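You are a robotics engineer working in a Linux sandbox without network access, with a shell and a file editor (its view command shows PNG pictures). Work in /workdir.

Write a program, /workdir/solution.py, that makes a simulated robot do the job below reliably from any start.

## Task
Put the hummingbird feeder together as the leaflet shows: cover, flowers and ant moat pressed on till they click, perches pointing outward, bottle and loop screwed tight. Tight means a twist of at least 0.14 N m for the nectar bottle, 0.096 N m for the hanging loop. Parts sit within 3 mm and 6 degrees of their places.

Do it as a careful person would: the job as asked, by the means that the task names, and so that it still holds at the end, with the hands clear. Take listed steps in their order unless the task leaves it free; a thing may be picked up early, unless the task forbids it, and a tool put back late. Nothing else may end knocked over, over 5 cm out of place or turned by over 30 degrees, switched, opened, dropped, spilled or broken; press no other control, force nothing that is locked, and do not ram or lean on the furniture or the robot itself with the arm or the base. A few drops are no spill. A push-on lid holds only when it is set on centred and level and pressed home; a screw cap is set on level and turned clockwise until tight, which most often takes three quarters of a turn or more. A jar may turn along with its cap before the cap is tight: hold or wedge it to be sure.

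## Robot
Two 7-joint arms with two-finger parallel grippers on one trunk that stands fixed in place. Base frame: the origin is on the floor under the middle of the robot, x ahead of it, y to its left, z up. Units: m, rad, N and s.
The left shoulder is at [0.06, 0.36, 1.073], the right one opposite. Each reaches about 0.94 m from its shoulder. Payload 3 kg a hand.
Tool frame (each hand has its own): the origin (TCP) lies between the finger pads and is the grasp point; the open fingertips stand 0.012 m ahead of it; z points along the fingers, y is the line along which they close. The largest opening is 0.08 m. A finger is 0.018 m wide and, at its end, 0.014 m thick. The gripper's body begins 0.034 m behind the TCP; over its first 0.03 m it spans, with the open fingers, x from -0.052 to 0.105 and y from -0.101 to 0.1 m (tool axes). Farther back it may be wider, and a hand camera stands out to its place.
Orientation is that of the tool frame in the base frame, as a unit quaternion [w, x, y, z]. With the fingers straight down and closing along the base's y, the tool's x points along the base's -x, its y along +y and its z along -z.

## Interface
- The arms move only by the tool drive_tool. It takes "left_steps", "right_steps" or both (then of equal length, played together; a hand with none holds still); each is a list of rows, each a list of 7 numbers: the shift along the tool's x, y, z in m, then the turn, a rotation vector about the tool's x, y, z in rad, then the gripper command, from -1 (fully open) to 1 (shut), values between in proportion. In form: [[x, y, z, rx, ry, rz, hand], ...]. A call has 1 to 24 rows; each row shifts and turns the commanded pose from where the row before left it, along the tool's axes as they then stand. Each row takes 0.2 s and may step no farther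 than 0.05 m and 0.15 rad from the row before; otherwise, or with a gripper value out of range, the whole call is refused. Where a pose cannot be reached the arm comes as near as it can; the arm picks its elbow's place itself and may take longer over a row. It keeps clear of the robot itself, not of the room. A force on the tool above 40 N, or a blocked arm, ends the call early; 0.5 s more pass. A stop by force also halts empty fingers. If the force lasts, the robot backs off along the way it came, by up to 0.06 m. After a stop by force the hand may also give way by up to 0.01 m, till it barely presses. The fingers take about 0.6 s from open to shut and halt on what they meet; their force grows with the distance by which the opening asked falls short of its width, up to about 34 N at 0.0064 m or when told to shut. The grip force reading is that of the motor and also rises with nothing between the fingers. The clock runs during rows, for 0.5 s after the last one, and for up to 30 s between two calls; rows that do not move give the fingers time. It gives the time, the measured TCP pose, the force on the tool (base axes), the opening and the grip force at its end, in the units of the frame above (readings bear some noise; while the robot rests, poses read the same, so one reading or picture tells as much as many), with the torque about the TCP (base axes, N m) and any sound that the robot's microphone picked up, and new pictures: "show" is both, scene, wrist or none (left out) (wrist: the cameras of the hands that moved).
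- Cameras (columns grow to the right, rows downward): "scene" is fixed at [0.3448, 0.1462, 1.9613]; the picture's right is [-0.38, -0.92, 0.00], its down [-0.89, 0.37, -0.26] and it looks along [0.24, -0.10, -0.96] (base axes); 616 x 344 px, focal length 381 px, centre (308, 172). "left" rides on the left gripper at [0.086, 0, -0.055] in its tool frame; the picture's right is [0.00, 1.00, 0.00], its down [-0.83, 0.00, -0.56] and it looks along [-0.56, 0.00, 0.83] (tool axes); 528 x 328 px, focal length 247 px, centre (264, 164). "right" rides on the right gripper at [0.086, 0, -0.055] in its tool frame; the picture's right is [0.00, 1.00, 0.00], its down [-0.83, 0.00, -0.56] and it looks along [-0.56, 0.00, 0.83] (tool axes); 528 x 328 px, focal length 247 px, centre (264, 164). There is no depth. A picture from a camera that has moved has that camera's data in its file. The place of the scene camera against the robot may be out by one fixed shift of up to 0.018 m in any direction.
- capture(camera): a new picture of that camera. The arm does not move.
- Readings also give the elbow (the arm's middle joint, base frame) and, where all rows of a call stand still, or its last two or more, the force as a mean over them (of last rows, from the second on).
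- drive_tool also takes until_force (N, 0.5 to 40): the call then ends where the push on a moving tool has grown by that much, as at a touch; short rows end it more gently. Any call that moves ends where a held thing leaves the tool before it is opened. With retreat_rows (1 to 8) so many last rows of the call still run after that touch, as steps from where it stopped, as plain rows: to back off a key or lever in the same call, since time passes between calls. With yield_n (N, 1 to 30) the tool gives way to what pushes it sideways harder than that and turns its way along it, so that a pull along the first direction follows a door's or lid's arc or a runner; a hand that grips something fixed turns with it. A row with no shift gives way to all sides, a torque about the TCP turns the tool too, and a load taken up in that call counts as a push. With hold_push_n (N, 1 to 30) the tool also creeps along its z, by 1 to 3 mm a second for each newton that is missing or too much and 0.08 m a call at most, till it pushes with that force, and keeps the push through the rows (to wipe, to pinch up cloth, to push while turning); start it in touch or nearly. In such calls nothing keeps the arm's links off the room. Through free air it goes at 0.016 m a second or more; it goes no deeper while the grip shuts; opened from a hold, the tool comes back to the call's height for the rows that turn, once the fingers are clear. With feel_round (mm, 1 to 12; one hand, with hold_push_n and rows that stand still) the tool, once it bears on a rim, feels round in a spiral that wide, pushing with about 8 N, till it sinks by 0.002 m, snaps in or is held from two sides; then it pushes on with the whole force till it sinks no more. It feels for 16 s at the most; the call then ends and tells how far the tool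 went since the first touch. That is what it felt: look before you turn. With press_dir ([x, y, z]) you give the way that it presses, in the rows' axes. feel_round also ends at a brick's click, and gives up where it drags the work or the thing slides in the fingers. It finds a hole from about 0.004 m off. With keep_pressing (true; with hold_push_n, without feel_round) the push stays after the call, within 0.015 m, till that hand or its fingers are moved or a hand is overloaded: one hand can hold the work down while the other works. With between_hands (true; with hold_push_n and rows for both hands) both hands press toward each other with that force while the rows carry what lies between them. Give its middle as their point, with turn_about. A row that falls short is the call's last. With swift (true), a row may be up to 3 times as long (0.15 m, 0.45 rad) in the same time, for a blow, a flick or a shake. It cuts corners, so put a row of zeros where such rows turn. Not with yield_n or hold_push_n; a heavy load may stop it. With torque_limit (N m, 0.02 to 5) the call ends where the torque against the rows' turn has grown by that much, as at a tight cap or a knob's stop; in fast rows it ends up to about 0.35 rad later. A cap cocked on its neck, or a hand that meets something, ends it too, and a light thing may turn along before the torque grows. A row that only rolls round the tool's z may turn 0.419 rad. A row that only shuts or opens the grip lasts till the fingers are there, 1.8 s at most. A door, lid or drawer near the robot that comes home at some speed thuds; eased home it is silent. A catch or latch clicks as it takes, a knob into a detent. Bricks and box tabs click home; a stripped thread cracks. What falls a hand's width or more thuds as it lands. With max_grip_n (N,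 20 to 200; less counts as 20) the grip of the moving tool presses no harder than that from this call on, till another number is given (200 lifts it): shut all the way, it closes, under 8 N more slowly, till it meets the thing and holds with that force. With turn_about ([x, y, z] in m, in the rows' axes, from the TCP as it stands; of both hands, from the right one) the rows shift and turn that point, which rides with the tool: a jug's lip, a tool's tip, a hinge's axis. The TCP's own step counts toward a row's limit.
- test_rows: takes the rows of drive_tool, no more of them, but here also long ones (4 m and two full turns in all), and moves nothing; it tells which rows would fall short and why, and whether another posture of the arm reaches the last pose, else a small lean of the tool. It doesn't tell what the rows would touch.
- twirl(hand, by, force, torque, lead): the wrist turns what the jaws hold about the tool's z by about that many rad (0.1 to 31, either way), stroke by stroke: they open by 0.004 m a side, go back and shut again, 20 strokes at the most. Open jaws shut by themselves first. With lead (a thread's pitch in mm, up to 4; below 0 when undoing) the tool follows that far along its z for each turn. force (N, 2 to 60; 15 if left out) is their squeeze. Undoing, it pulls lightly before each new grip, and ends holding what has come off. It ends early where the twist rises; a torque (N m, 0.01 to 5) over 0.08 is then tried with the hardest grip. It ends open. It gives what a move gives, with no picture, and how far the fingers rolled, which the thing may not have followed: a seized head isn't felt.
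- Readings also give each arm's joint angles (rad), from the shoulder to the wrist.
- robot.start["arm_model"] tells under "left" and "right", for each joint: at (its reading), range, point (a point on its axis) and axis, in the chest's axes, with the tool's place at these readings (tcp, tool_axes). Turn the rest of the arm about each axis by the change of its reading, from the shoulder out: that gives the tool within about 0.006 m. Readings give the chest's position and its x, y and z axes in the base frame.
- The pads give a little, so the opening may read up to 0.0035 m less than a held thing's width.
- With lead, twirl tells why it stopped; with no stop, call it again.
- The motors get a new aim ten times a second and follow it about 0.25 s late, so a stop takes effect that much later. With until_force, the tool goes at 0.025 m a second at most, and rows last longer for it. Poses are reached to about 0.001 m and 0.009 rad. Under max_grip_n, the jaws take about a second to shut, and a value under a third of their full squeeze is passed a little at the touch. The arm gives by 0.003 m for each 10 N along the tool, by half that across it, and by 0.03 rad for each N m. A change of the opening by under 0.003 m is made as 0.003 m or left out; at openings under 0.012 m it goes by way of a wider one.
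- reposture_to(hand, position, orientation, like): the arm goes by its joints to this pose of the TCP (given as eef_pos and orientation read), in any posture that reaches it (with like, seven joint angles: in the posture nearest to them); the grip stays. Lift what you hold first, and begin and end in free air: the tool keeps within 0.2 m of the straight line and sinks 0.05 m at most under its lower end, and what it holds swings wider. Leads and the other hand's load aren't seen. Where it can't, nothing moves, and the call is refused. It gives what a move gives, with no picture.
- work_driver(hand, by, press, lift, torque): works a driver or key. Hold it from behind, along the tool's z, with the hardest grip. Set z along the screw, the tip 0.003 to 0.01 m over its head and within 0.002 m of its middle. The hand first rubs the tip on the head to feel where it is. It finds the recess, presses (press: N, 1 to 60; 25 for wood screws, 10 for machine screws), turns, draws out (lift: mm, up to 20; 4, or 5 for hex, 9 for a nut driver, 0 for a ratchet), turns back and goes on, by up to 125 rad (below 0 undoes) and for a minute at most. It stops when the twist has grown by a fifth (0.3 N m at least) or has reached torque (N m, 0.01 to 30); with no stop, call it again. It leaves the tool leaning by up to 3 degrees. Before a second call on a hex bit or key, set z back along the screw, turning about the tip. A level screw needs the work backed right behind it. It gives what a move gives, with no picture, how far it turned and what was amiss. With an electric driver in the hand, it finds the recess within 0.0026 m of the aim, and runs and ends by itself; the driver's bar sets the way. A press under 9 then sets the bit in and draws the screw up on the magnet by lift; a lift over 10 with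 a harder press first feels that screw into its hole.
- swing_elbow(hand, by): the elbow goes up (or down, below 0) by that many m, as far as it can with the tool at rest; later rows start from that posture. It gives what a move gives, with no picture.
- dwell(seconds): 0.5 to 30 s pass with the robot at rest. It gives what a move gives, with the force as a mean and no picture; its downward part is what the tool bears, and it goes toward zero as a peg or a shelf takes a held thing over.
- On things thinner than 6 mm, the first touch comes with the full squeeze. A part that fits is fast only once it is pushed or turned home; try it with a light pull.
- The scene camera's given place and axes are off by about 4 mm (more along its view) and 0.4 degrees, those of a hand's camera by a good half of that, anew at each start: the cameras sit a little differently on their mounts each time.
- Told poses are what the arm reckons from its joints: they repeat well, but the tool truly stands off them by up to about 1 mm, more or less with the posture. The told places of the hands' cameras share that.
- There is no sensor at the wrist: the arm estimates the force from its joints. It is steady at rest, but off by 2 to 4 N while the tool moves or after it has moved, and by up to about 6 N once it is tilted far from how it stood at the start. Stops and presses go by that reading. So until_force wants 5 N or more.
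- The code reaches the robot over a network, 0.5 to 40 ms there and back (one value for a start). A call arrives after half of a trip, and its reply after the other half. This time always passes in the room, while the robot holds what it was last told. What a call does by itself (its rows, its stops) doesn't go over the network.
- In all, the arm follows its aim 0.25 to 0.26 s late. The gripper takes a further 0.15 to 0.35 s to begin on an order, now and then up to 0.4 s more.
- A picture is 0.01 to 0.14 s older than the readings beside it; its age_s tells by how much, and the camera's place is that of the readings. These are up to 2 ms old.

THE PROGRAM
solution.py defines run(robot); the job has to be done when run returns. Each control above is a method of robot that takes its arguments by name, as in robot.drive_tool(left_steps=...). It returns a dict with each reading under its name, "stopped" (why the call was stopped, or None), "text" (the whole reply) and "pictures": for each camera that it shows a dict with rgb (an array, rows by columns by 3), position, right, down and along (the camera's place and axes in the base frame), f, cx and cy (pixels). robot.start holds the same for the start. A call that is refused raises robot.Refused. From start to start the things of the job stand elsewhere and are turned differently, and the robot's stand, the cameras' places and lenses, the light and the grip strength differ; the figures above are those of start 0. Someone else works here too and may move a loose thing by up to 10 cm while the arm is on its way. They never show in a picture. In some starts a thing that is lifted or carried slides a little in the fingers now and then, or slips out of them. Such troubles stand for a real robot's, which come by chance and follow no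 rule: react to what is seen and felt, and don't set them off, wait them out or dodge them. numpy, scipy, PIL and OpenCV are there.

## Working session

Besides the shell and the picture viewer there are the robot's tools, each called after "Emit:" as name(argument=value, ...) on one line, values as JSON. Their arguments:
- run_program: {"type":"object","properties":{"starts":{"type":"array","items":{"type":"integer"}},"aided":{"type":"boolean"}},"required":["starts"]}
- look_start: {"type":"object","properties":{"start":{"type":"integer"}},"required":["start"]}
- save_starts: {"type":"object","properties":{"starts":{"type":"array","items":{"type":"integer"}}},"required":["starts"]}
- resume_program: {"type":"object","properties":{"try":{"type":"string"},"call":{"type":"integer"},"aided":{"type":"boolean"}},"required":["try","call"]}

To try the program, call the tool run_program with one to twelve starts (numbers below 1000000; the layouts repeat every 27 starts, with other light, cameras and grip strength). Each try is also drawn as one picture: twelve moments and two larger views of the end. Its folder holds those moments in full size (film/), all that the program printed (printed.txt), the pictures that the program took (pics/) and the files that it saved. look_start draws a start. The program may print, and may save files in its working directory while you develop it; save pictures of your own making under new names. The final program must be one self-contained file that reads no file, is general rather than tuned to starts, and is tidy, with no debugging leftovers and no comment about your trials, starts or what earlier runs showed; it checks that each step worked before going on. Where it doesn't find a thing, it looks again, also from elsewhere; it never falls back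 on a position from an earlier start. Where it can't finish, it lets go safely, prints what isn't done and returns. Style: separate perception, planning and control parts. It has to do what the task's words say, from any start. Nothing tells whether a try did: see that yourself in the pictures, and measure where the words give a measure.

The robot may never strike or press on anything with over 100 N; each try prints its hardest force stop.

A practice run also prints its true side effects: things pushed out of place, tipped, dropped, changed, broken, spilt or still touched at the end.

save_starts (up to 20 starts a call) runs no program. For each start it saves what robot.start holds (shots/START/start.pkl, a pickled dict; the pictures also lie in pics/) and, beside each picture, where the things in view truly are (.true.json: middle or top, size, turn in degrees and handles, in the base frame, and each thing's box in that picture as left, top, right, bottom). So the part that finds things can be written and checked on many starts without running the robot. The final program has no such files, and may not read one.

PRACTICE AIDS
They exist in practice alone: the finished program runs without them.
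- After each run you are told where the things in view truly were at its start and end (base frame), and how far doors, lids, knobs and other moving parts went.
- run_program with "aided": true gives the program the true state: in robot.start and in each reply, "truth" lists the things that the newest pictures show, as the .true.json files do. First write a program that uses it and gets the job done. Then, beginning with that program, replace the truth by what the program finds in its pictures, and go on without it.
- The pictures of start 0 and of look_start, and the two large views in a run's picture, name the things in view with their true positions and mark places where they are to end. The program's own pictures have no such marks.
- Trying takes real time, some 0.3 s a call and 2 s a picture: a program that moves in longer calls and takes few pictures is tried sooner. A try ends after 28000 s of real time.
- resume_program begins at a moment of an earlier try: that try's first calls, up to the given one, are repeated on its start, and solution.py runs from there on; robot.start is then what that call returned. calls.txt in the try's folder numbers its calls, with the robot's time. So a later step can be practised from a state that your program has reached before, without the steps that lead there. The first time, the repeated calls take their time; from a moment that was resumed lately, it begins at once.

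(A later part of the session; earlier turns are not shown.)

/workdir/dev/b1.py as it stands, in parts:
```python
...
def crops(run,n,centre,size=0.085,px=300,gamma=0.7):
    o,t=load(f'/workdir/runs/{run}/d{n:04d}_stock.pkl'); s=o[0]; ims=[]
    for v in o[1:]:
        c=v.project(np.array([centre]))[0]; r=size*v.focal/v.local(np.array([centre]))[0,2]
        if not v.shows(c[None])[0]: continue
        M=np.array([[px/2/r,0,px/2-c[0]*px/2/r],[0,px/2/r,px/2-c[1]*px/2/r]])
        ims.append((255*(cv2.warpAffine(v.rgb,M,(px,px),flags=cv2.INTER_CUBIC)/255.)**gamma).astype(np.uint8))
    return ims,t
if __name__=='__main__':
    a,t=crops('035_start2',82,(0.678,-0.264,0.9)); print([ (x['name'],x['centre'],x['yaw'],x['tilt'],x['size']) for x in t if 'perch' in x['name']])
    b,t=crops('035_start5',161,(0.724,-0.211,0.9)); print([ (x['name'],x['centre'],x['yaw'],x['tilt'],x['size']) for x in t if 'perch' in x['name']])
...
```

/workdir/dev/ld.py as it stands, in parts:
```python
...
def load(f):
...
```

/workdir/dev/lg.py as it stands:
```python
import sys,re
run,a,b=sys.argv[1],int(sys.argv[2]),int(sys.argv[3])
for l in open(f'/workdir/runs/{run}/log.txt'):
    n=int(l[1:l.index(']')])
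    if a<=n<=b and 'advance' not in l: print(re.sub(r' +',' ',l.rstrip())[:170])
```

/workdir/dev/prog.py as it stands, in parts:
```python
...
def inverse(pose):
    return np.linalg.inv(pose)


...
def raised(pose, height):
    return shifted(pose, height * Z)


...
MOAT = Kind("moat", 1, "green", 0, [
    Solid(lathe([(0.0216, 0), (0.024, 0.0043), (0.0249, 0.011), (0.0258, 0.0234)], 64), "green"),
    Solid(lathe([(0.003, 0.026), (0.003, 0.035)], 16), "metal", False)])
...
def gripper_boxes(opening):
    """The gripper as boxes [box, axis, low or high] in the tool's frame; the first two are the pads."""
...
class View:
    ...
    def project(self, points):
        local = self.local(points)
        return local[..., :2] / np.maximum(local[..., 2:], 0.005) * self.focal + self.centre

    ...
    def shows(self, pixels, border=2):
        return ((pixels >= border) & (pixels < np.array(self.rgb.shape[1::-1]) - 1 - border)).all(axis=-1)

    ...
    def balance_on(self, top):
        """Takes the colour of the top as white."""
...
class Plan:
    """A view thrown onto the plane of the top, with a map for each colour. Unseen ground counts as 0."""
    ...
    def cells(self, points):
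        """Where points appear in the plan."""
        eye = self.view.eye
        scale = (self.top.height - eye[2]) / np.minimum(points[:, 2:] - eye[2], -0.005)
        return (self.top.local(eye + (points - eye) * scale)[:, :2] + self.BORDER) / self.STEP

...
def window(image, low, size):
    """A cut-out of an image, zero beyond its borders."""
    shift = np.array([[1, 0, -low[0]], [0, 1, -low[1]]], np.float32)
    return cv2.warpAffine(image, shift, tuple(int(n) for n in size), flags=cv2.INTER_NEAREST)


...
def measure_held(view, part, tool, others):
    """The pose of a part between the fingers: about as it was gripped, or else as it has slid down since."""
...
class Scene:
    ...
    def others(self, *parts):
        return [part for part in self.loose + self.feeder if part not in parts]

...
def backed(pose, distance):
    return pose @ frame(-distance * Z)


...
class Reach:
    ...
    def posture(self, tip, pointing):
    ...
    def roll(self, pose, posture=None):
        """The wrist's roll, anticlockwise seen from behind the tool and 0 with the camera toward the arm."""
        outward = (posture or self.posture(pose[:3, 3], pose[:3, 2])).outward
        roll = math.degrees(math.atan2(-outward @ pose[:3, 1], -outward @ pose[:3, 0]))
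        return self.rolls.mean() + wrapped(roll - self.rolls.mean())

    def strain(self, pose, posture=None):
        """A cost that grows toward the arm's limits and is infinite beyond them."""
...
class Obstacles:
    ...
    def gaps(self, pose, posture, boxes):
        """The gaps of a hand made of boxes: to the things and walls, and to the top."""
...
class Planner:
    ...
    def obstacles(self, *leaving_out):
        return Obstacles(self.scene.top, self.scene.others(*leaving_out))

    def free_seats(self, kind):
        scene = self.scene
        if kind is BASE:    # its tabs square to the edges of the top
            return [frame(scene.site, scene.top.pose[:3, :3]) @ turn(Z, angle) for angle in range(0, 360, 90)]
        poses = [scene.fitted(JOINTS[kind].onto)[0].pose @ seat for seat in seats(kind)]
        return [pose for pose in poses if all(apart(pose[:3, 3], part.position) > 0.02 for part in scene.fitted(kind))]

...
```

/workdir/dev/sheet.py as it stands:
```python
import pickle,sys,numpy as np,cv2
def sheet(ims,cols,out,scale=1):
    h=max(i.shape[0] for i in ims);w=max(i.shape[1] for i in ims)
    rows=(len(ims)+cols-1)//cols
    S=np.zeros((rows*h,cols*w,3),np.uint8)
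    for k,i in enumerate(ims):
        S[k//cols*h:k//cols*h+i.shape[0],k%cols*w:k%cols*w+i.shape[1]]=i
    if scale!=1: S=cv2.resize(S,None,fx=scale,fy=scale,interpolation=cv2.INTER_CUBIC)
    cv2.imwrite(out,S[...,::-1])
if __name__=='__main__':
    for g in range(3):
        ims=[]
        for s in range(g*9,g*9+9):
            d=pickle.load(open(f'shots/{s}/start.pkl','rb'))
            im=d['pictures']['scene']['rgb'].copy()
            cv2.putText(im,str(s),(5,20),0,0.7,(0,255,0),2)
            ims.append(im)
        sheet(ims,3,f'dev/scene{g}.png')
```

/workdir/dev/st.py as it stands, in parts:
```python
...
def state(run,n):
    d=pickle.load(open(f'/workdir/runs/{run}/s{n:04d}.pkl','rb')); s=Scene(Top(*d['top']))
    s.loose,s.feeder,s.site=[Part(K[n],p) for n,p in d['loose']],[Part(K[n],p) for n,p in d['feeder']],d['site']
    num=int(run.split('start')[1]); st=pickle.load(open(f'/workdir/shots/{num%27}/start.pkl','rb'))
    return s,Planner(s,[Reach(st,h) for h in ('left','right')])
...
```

View /workdir/dev/a.png

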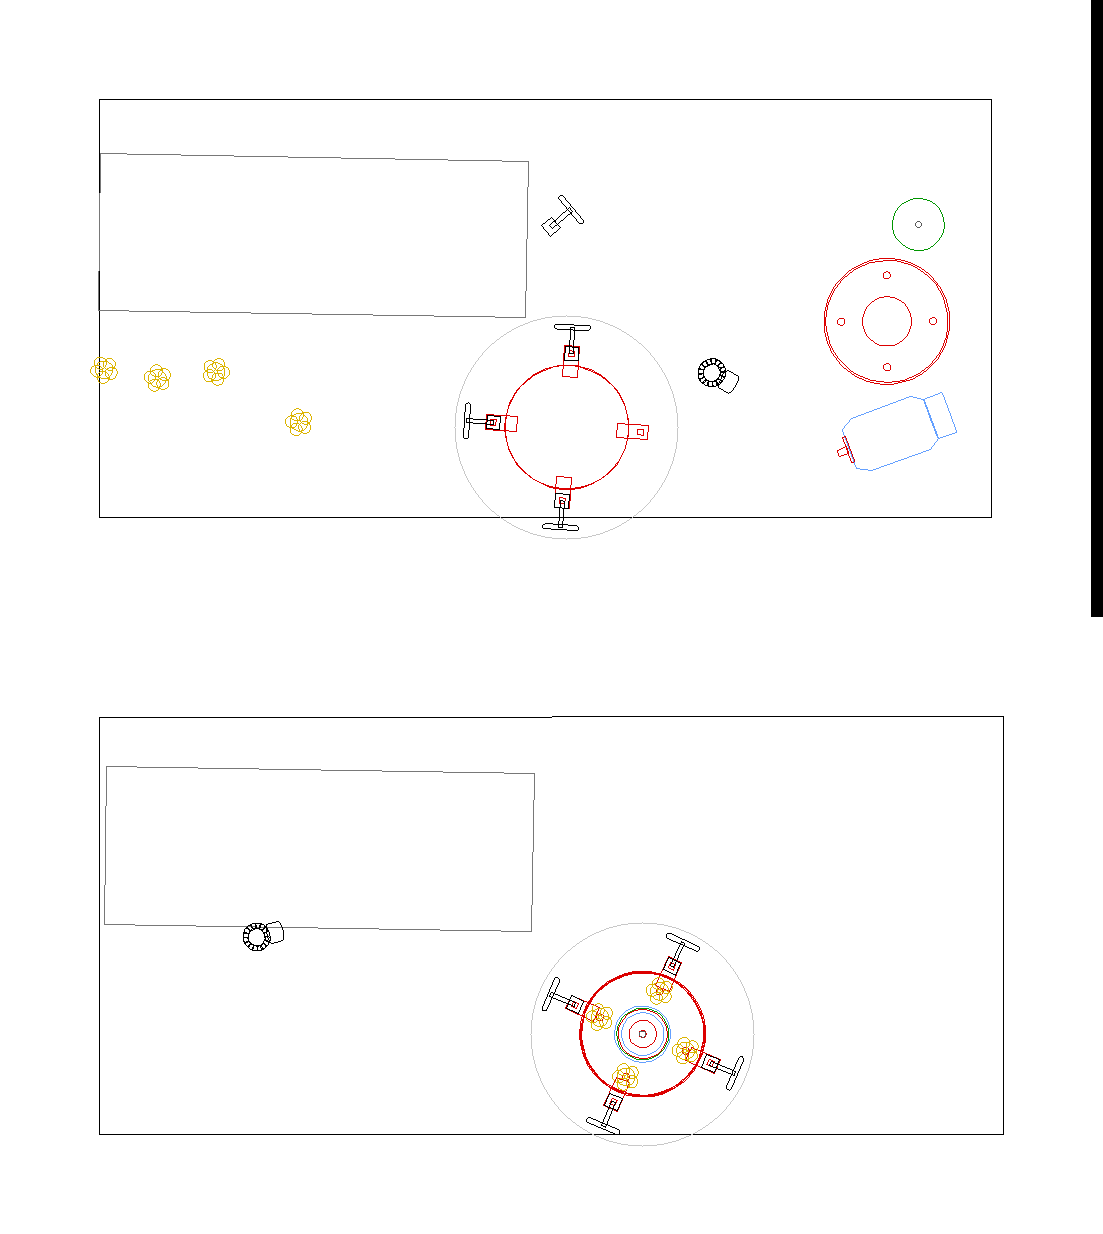

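```bash
cd /workdir/dev; cat y1.py; for s in 17 0 1 15 16 18 4 8; do echo == $s; python y1.py 035_start$s | tail -7; done 2>&1 | cut -c1-150 | head -80
```

```text
import sys,glob,pickle,numpy as np
w=lambda a,p:(a+p/2)%p-p/2
for run in sys.argv[1:]:
  for d in sorted(glob.glob(f'/workdir/runs/{run}*')):
    print(d); last=None; base=None
    for f in sorted(glob.glob(d+'/d*_*.pkl')):
        T=pickle.load(open(f,'rb'))[1]; B=[t for t in T if 'base' in t['name']]
        if not B: continue
        b=B[0]; out={}
        for t in T:
            if 'perch' in t['name'] and abs(t['centre'][2]-0.899)<0.003:
                v=np.subtract(t['centre'],b['centre']); k=round((np.degrees(np.arctan2(v[1],v[0])))/90)%4
                out[k]=int(w(t['yaw']-b['yaw'],90))
        if out and (last is None or any(abs(out[k]-last.get(k,99))>1 for k in out)):
            print('  ',f.split('/')[-1][1:-4],'base',b['yaw'],out); last={**(last or {}),**out}
== 17
/workdir/runs/035_start17
   0070_feeder base -92.0 {2: -1}
   0144_feeder base -91.0 {2: 0, 3: -2}
   0213_feeder base -91.0 {2: 0, 3: -2, 1: 1}
   0257_feeder base -91.0 {2: 0, 3: -2, 1: 1, 0: 0}
   0282_feeder base -92.0 {2: -5, 3: 8, 1: 4, 0: 7}
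== 0
   0106_feeder base -3.0 {1: 1}
   0128_feeder base -3.0 {1: 1, 2: 0}
   0150_feeder base -4.0 {0: 1, 1: 2, 2: 0}
   0172_feeder base -4.0 {0: 1, 1: 2, 3: 1, 2: 0}
   0218_feeder base -4.0 {0: 0, 1: 0, 3: 1, 2: 0}
   0360_feeder base -4.0 {0: 0, 1: -2, 3: 0, 2: 0}
   0459_feeder base -16.0 {0: 1, 1: 0, 3: 0, 2: 0}
== 1
/workdir/runs/035_start18
   0136_feeder base 86.0 {1: 0}
   0159_feeder base 86.0 {2: 0, 1: 0}
   0180_feeder base 86.0 {2: 0, 1: 0, 0: -1}
   0233_feeder base 86.0 {3: 0, 2: 0, 1: 0, 0: -1}
   0279_feeder base 86.0 {3: -2, 2: 0, 1: 4, 0: 0}
   0415_feeder base 84.0 {3: 0, 2: 1, 1: 2, 0: 0}
== 15
   0204_feeder base 86.0 {3: 0, 2: 0, 1: 0}
   0226_feeder base 86.0 {3: 0, 2: 0, 1: 0, 0: 0}
   0249_feeder base 86.0 {3: -1, 2: 0, 1: 3, 0: 0}
   0272_feeder base 85.0 {3: 0, 2: -4, 1: 1, 0: 5}
   0535_feeder base 72.0 {3: 1, 2: -2, 1: 1, 0: 6}
   0574_feeder base 72.0 {3: 0, 2: -2, 1: 0, 0: 4}
   0606_feeder base 62.0 {3: 2, 2: 0, 1: 1, 0: 4}
== 16
/workdir/runs/035_start16
   0105_feeder base 178.0 {2: -1}
   0126_feeder base 178.0 {1: 0, 2: -1}
   0168_feeder base 177.0 {3: 0, 1: 0, 2: 0}
   0209_feeder base 177.0 {3: 0, 1: 0, 2: 0, 0: 0}
   0391_feeder base 175.0 {3: -1, 1: 1, 2: 2, 0: 0}
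== 18
/workdir/runs/035_start18
   0136_feeder base 86.0 {1: 0}
   0159_feeder base 86.0 {2: 0, 1: 0}
   0180_feeder base 86.0 {2: 0, 1: 0, 0: -1}
   0233_feeder base 86.0 {3: 0, 2: 0, 1: 0, 0: -1}
   0279_feeder base 86.0 {3: -2, 2: 0, 1: 4, 0: 0}
   0415_feeder base 84.0 {3: 0, 2: 1, 1: 2, 0: 0}
== 4
/workdir/runs/035_start4
   0100_feeder base -178.0 {2: -1}
   0123_feeder base -178.0 {3: 0, 2: 0}
   0144_feeder base -178.0 {0: 0, 3: 0, 2: -1}
   0184_feeder base -178.0 {0: 0, 1: 1, 3: 0, 2: -1}
   0356_feeder base 177.0 {0: 0, 1: 1, 3: 0, 2: 1}
   0562_feeder base 164.0 {0: 1, 1: 3, 3: 0, 2: 1}
== 8
   0123_feeder base 85.0 {1: 1}
   0144_feeder base 85.0 {1: 1, 2: 0}
   0184_feeder base 85.0 {0: 0, 1: 1, 2: 0}
   0224_feeder base 86.0 {0: 1, 1: 1, 3: -1, 2: 0}
   0248_feeder base 87.0 {0: -1, 1: -1, 3: -2, 2: -1}
   0445_feeder base 84.0 {0: 0, 1: 0, 3: 0, 2: 1}
   0623_feeder base 53.0 {0: 1, 1: 2, 3: 1, 2: 3}
```

```bash
cd /workdir/dev; python lg.py 035_start17 40 260 | grep "MOVE\|confirm\|held\|search\|went\|feeder" | cut -c1-140; python lg.py 035_start4 412 430 | cut -c1-150;  python lg.py 035_start5 28 42 | cut -c1-150; python lg.py 035_start8 352 366 | cut -c1-150
```

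```text
[47] feeder base turn -3.1 [ 0.729 -0.3845 0.886 ] err [ 0. -0.5 0.9] yaw -0.3 tilt 0/0 0.74/341
[47] confirm err [ 0. -0.5 0.9] yaw -0.3 tilt 0/0 rel 0.0 0.75/341
[47] MOVE right perch seat cost 0.6 [ 0.667 -0.202] -> [ 0.655 -0.382] pitch 0 t307
[58] held [ 0.1 -0.3 -0.5] [-0. -0.1 -0.6] w 0.0138 err [ 0.2 -0.6 1.2] yaw 0.3 tilt 0/0 1.00/194
[58] feeder base turn -0.2 [ 0.7308 -0.3848 0.886 ] err [ 1.8 -0.8 0.9] yaw -0.5 tilt 0/0 0.85/233
[65] text ['the right tool went since the first touch: [-0.0011, -0.0009, -0.0121]', 'stopped in row 2 (right hand): it sank and bears again
[65] search z 0.9068 False
[70] feeder base turn -0.3 [ 0.7311 -0.3846 0.886 ] err [ 2.1 -0.6 0.9] yaw -0.7 tilt 0/0 0.77/193
[70] confirm err [1.3 0.5 1.3] yaw 0.2 tilt 0/0 rel -0.1 0.71/166
[70] MOVE right perch lay cost 1.0 [0.713 0.14 ] -> [ 0.676 -0.193] pitch 14 t362
[81] text ['heard: thud', 'stopped in row 5 (right hand): the held thing left the tool; the commanded pose is now the measured one']
[81] ! carry_out the right arm was stopped: stopped in row 5 (right hand): the held thing left the tool; the commanded pose is now the measu
[102] MOVE right perch lay cost 1.8 [0.731 0.15 ] -> [ 0.676 -0.193] pitch 17 t411
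[122] MOVE right perch seat cost 0.6 [ 0.669 -0.181] -> [ 0.727 -0.458] pitch 0 t448
[133] held [ 1.5 -0.8 0.7] [ 0. -0.5 -0. ] w 0.0138 err [ 1. -1.6 1.9] yaw -0.2 tilt 1/3 0.73/195
[133] feeder base turn 0.2 [ 0.7299 -0.3837 0.886 ] err [0.9 0.3 0.9] yaw -0.5 tilt 0/0 0.72/204
[140] text ['the right tool went since the first touch: [0.0013, -0.0009, -0.0119]', 'stopped in row 2 (right hand): it sank and bears again
[140] search z 0.9083 False
[144] feeder base turn 1.1 [ 0.7295 -0.3833 0.886 ] err [ 0.5 -0.3 0.9] yaw -0.5 tilt 0/0 0.69/167
[144] confirm err [-1. -0.2 1.3] yaw 0.2 tilt 0/0 rel -1.3 0.63/166
[144] MOVE left perch lay cost 0.8 [0.657 0.263] -> [ 0.66 -0.179] pitch 10 t506
[147] MOVE left perch lay cost 0.8 [0.655 0.245] -> [0.731 0.123] pitch 0 t518
[170] MOVE left perch lay cost 0.8 [0.652 0.21 ] -> [0.731 0.123] pitch 0 t560
[190] MOVE right perch seat cost 1.8 [0.723 0.117] -> [ 0.733 -0.31 ] pitch 20 t616
[203] held [-0.6 -0.4 -0.5] [-0.3 -0.1 1. ] w 0.0138 err [ 0.3 -0.5 1.8] yaw -0.8 tilt 0/0 0.88/76
[203] feeder base turn 0.6 [ 0.7303 -0.3838 0.886 ] err [ 1.3 -0.8 0.9] yaw 0.1 tilt 0/0 0.95/244
[213] feeder base turn -0.5 [ 0.7302 -0.3836 0.886 ] err [ 1.2 -0.6 0.9] yaw -0.4 tilt 0/0 0.86/191
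[213] confirm err [1. 0.4 1.3] yaw -0.1 tilt 0/0 rel 1.3 0.86/150
[213] MOVE left perch lay cost 0.8 [0.649 0.317] -> [0.731 0.123] pitch 0 t673
[233] MOVE right perch seat cost 2.6 [0.723 0.117] -> [ 0.804 -0.385] pitch 10 t723
[247] held [ 1.6 -0.6 2. ] [ 0. -4.4 0.1] w 0.0138 err [-0.3 -0.2 0.3] yaw -0.4 tilt 5/4 0.93/176 0.90/175 0.08/205
[247] feeder base turn 0.4 [ 0.7295 -0.384 0.886 ] err [ 0.5 -1. 0.9] yaw 0.0 tilt 0/0 0.80/153
[257] feeder base turn -1.3 [ 0.7276 -0.3827 0.886 ] err [-2.4 1.3 0.9] yaw -1.2 tilt 0/0 0.68/101
[257] confirm err [-1.5 0.2 1.3] yaw 0.1 tilt 0/0 rel 1.3 0.64/160
[257] MOVE right cover seat cost 0.0 [ 0.713 -0.069] -> [ 0.728 -0.383] pitch 0 t785
[260] MOVE right cover seat cost 0.0 [ 0.718 -0.072] -> [ 0.728 -0.383] pitch 0 t793
[413] screw 15 z 1.0103 F 22.6
[414] feeder base turn -11.4 [0.7152 0.0221 0.888 ] err [1.2 0.1 2.9] yaw -0.3 tilt 0/0 0.77/431
[417] MOVE right moat seat cost 0.8 [ 0.704 -0.134] -> [0.715 0.022] pitch 0 t1049
[420] measure moat err [ 1.2 -0.1 3.5] yaw 0.4 tilt 0/0 0.64/179
[429] held [ 0.2 0.1 -1.4] [-0. -0.5 -0.1] w 0.0517 err [0. 0.3 4.6] yaw 0.4 tilt 1/0 0.69/200
[429] feeder bottle turn 0.0 [0.715 0.0223 0.9199] err [1. 0.3 2.9] yaw -10.2 tilt 0/0 0.68/246
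[429] ! carry_out the moat cannot be seated as it is held
[31] measure cover err [1.1 0.8 4. ] yaw 0.6 tilt 0/0 1.00/265
[31] calib right True [-0.2 -1.1 0.8] [ 0.7 -1.7 2.6] top 0.8846 0.93/1639
[31] MOVE right flower lay cost 0.4 [0.725 0.041] -> [ 0.691 -0.384] pitch 0 t228
[34] measure flower err [2.4 0.2 3.2] yaw 0.5 tilt 0/0 0.90/88
[40] ! carry_out the fingers missed the flower
[356] measure bottle err [-0.2 -0.2 0.7] yaw 90.7 tilt 90/90 0.45/271
[356] MOVE right bottle seat cost 0.0 [ 0.646 -0.333] -> [ 0.578 -0.094] pitch 20 t889
[358] feeder cover turn 0.2 [ 0.5773 -0.0927 0.908 ] err [0.3 0.3 2. ] yaw -0.3 tilt 0/0 0.91/553
[358] MOVE right bottle seat cost 0.0 [ 0.646 -0.333] -> [ 0.577 -0.093] pitch 20 t895
[360] measure bottle err [1.9 0.9 0.7] yaw 89.5 tilt 90/90 0.61/333
[366] ! carry_out something is in the way at the bottle
```

```bash
cd /workdir/dev; cat > a3.py <<'E'
from st import *
for run,a,b,name in (('035_start5','d0034_measure','d0061_stock','flower'),('035_start8','d0360_measure',None,'bottle')):
    if b is None: b=[f for f in sorted(glob.glob(f'/workdir/runs/{run}/d*_measure.pkl')) if f.split('/')[-1]>a+'z'][0].split('/')[-1][:-4]
    for n in (a,b):
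        o,t=load(f'/workdir/runs/{run}/{n}.pkl'); print(n,[(x['centre'],x['yaw'],x['tilt']) for x in t if name in x['name']])
(s,v,part,tool),t=load('/workdir/runs/035_start4/d0429_held.pkl'); _,pl=state('035_start4',417); pl.scene=s
part.pose=measure_held(v,part,tool,s.others(part)); g=inverse(part.pose)@tool; r=pl.reaches[1]; ob=pl.obstacles(part)
goal=min(pl.free_seats(MOAT),key=lambda q:np.linalg.norm((q@g-tool)[:3,:3])); T=goal@g
for q in [T, raised(T,0.055), raised(T, 0.02), backed(T, 0.02), backed(T, 0.05)]:
    p=r.posture(q[:3,3],q[:3,2]); print(round(p.stretch,4),r.strain(q),r.roll(q),ob.gaps(q,p,gripper_boxes(0.066)))
E
python a3.py; python lg.py 035_start17 260 283 | cut -c1-150;  python lg.py 035_start15 240 273 | cut -c1-150
```

```text
d0034_measure [([0.696, 0.296, 0.892], -24.0, 0), ([0.727, 0.043, 0.892], -104.0, 0), ([0.674, 0.079, 0.892], -34.0, 0), ([0.654, 0.164, 0.892], -88.0, 0)]
d0061_stock [([0.696, 0.296, 0.892], -24.0, 0), ([0.748, 0.103, 0.892], -105.0, 0), ([0.674, 0.079, 0.892], -34.0, 0), ([0.654, 0.164, 0.892], -88.0, 0)]
d0360_measure [([0.646, -0.337, 0.913], -29.0, 90)]
d0391_measure [([0.646, -0.337, 0.913], -29.0, 90)]
0.6963 0.3385793920990843 -14.483739834045352 (np.float64(0.012227483342662479), np.float64(0.14354757557003897))
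0.7124 inf -14.499766026933912 (np.float64(0.03), np.float64(0.1985475755700389))
0.7017 0.5007092804504476 -14.488858294712216 (np.float64(0.0274528627902592), np.float64(0.163547575570039))
0.7018 0.5050153978878957 -14.486297409852597 (np.float64(0.027454952335336964), np.float64(0.1635469836781082))
0.7111 0.783894596771425 -14.491602156662609 (np.float64(0.03), np.float64(0.1935460958402119))
[260] measure cover err [ 0.7 -0.1 2. ] yaw 0.0 tilt 0/0 1.00/294
[260] MOVE right cover seat cost 0.0 [ 0.718 -0.072] -> [ 0.728 -0.383] pitch 0 t793
[262] measure cover err [0.8 0. 2. ] yaw 0.8 tilt 0/0 1.00/300
[271] held [ 0.6 0.4 -0.3] [-0.1 -0. -0.1] w 0.049 err [ 0.6 -0.5 2. ] yaw 1.2 tilt 0/0 1.00/112
[271] feeder base turn 0.9 [ 0.7305 -0.3832 0.886 ] err [0.5 0.8 0.9] yaw -0.4 tilt 0/0 0.72/54
[276] press 6 -1.3 False
[277] press 14 0.5 False
[278] text ['heard: snap']
[278] press 21 -0.6 True
[282] feeder base turn -0.2 [ 0.7322 -0.3829 0.886 ] err [0.2 0.1 0.9] yaw 0.4 tilt 0/0 0.93/193
[282] confirm err [0.2 0.1 2. ] yaw 0.2 tilt 0/0 rel 0.8 1.00/99
[282] MOVE right flower seat cost 0.8 [0.65 0.08] -> [ 0.732 -0.429] pitch 0 t845
[243] press 6 -2.1 False
[244] press 14 -0.3 False
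[245] text ['heard: snap']
[245] press 21 -1.5 True
[249] feeder base turn 0.0 [0.6536 0.0051 0.886 ] err [-1.4 0.1 0.9] yaw -0.3 tilt 0/0 0.78/198
[249] confirm err [-1.4 0.1 2. ] yaw 0.1 tilt 0/0 rel 2.4 1.00/73
[249] MOVE left flower seat cost 0.7 [0.593 0.124] -> [ 0.652 -0.041] pitch 0 t662
[250] elbow off right [-0.01 0.17 0.04]
[253] measure flower err [-0.4 0.8 1.2] yaw -0.6 tilt 0/0 0.90/90
[262] held [ 1.9 -0.8 1.1] [ 0. 0.1 -1.1] w 0.0245 err [-0.7 2.2 0.5] yaw -0.1 tilt 0/0 0.95/97
[262] feeder cover turn -0.1 [0.6525 0.0082 0.908 ] err [-2.5 3.2 2. ] yaw -0.0 tilt 0/0 0.52/182
[267] press 6 5.1 False
[268] press 9 5.1 False
[269] text ['the left tool went since the first touch: [-0.003, -0.0009, -0.0014]']
[269] search z 0.9391 False
[272] held [ 0.4 0.5 -1.6] [-0. -6.9 0.1] w 0.0241 err [-0.8 2.6 0.9] yaw -2.6 tilt 7/9 0.88/94 0.07/95 0.16/110
[272] feeder cover turn -0.7 [0.6533 0.0012 0.908 ] err [-1.7 1.2 2. ] yaw 0.3 tilt 0/0 0.99/195
```

```bash
cd /workdir/dev; cp -r src src_bak3; cat > b3.py <<'E'
from ld import *
def cut(plan,im,centre,r=55,k=2.7):
    c=plan.cells(np.array([centre]))[0]; return cv2.resize(window(im.astype(np.float32),c.round()-r,(2*r,2*r)),None,fx=k,fy=k,interpolation=cv2.INTER_NEAREST)
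ims=[]
for run,n,c in (('035_start2',82,(0.678,-0.264,0.9)),('035_start5',161,(0.724,-0.211,0.9))):
    o,t=load(f'/workdir/runs/{run}/d{n:04d}_stock.pkl'); s=o[0]; row=[]
    for v in o[1:]:
        if not v.shows(v.project(np.array([c])),30)[0]: continue
        v.balance_on(s.top); p=Plan(v,s.top); m=cut(p,p.maps['black'],c); row.append(np.dstack([(m*127+128).astype(np.uint8)]*3))
    ims+=row[:8]
sheet(ims,4,'/workdir/dev/a.png',1)
E
OMP_NUM_THREADS=1 python b3.py
```

```text
(no output)
```

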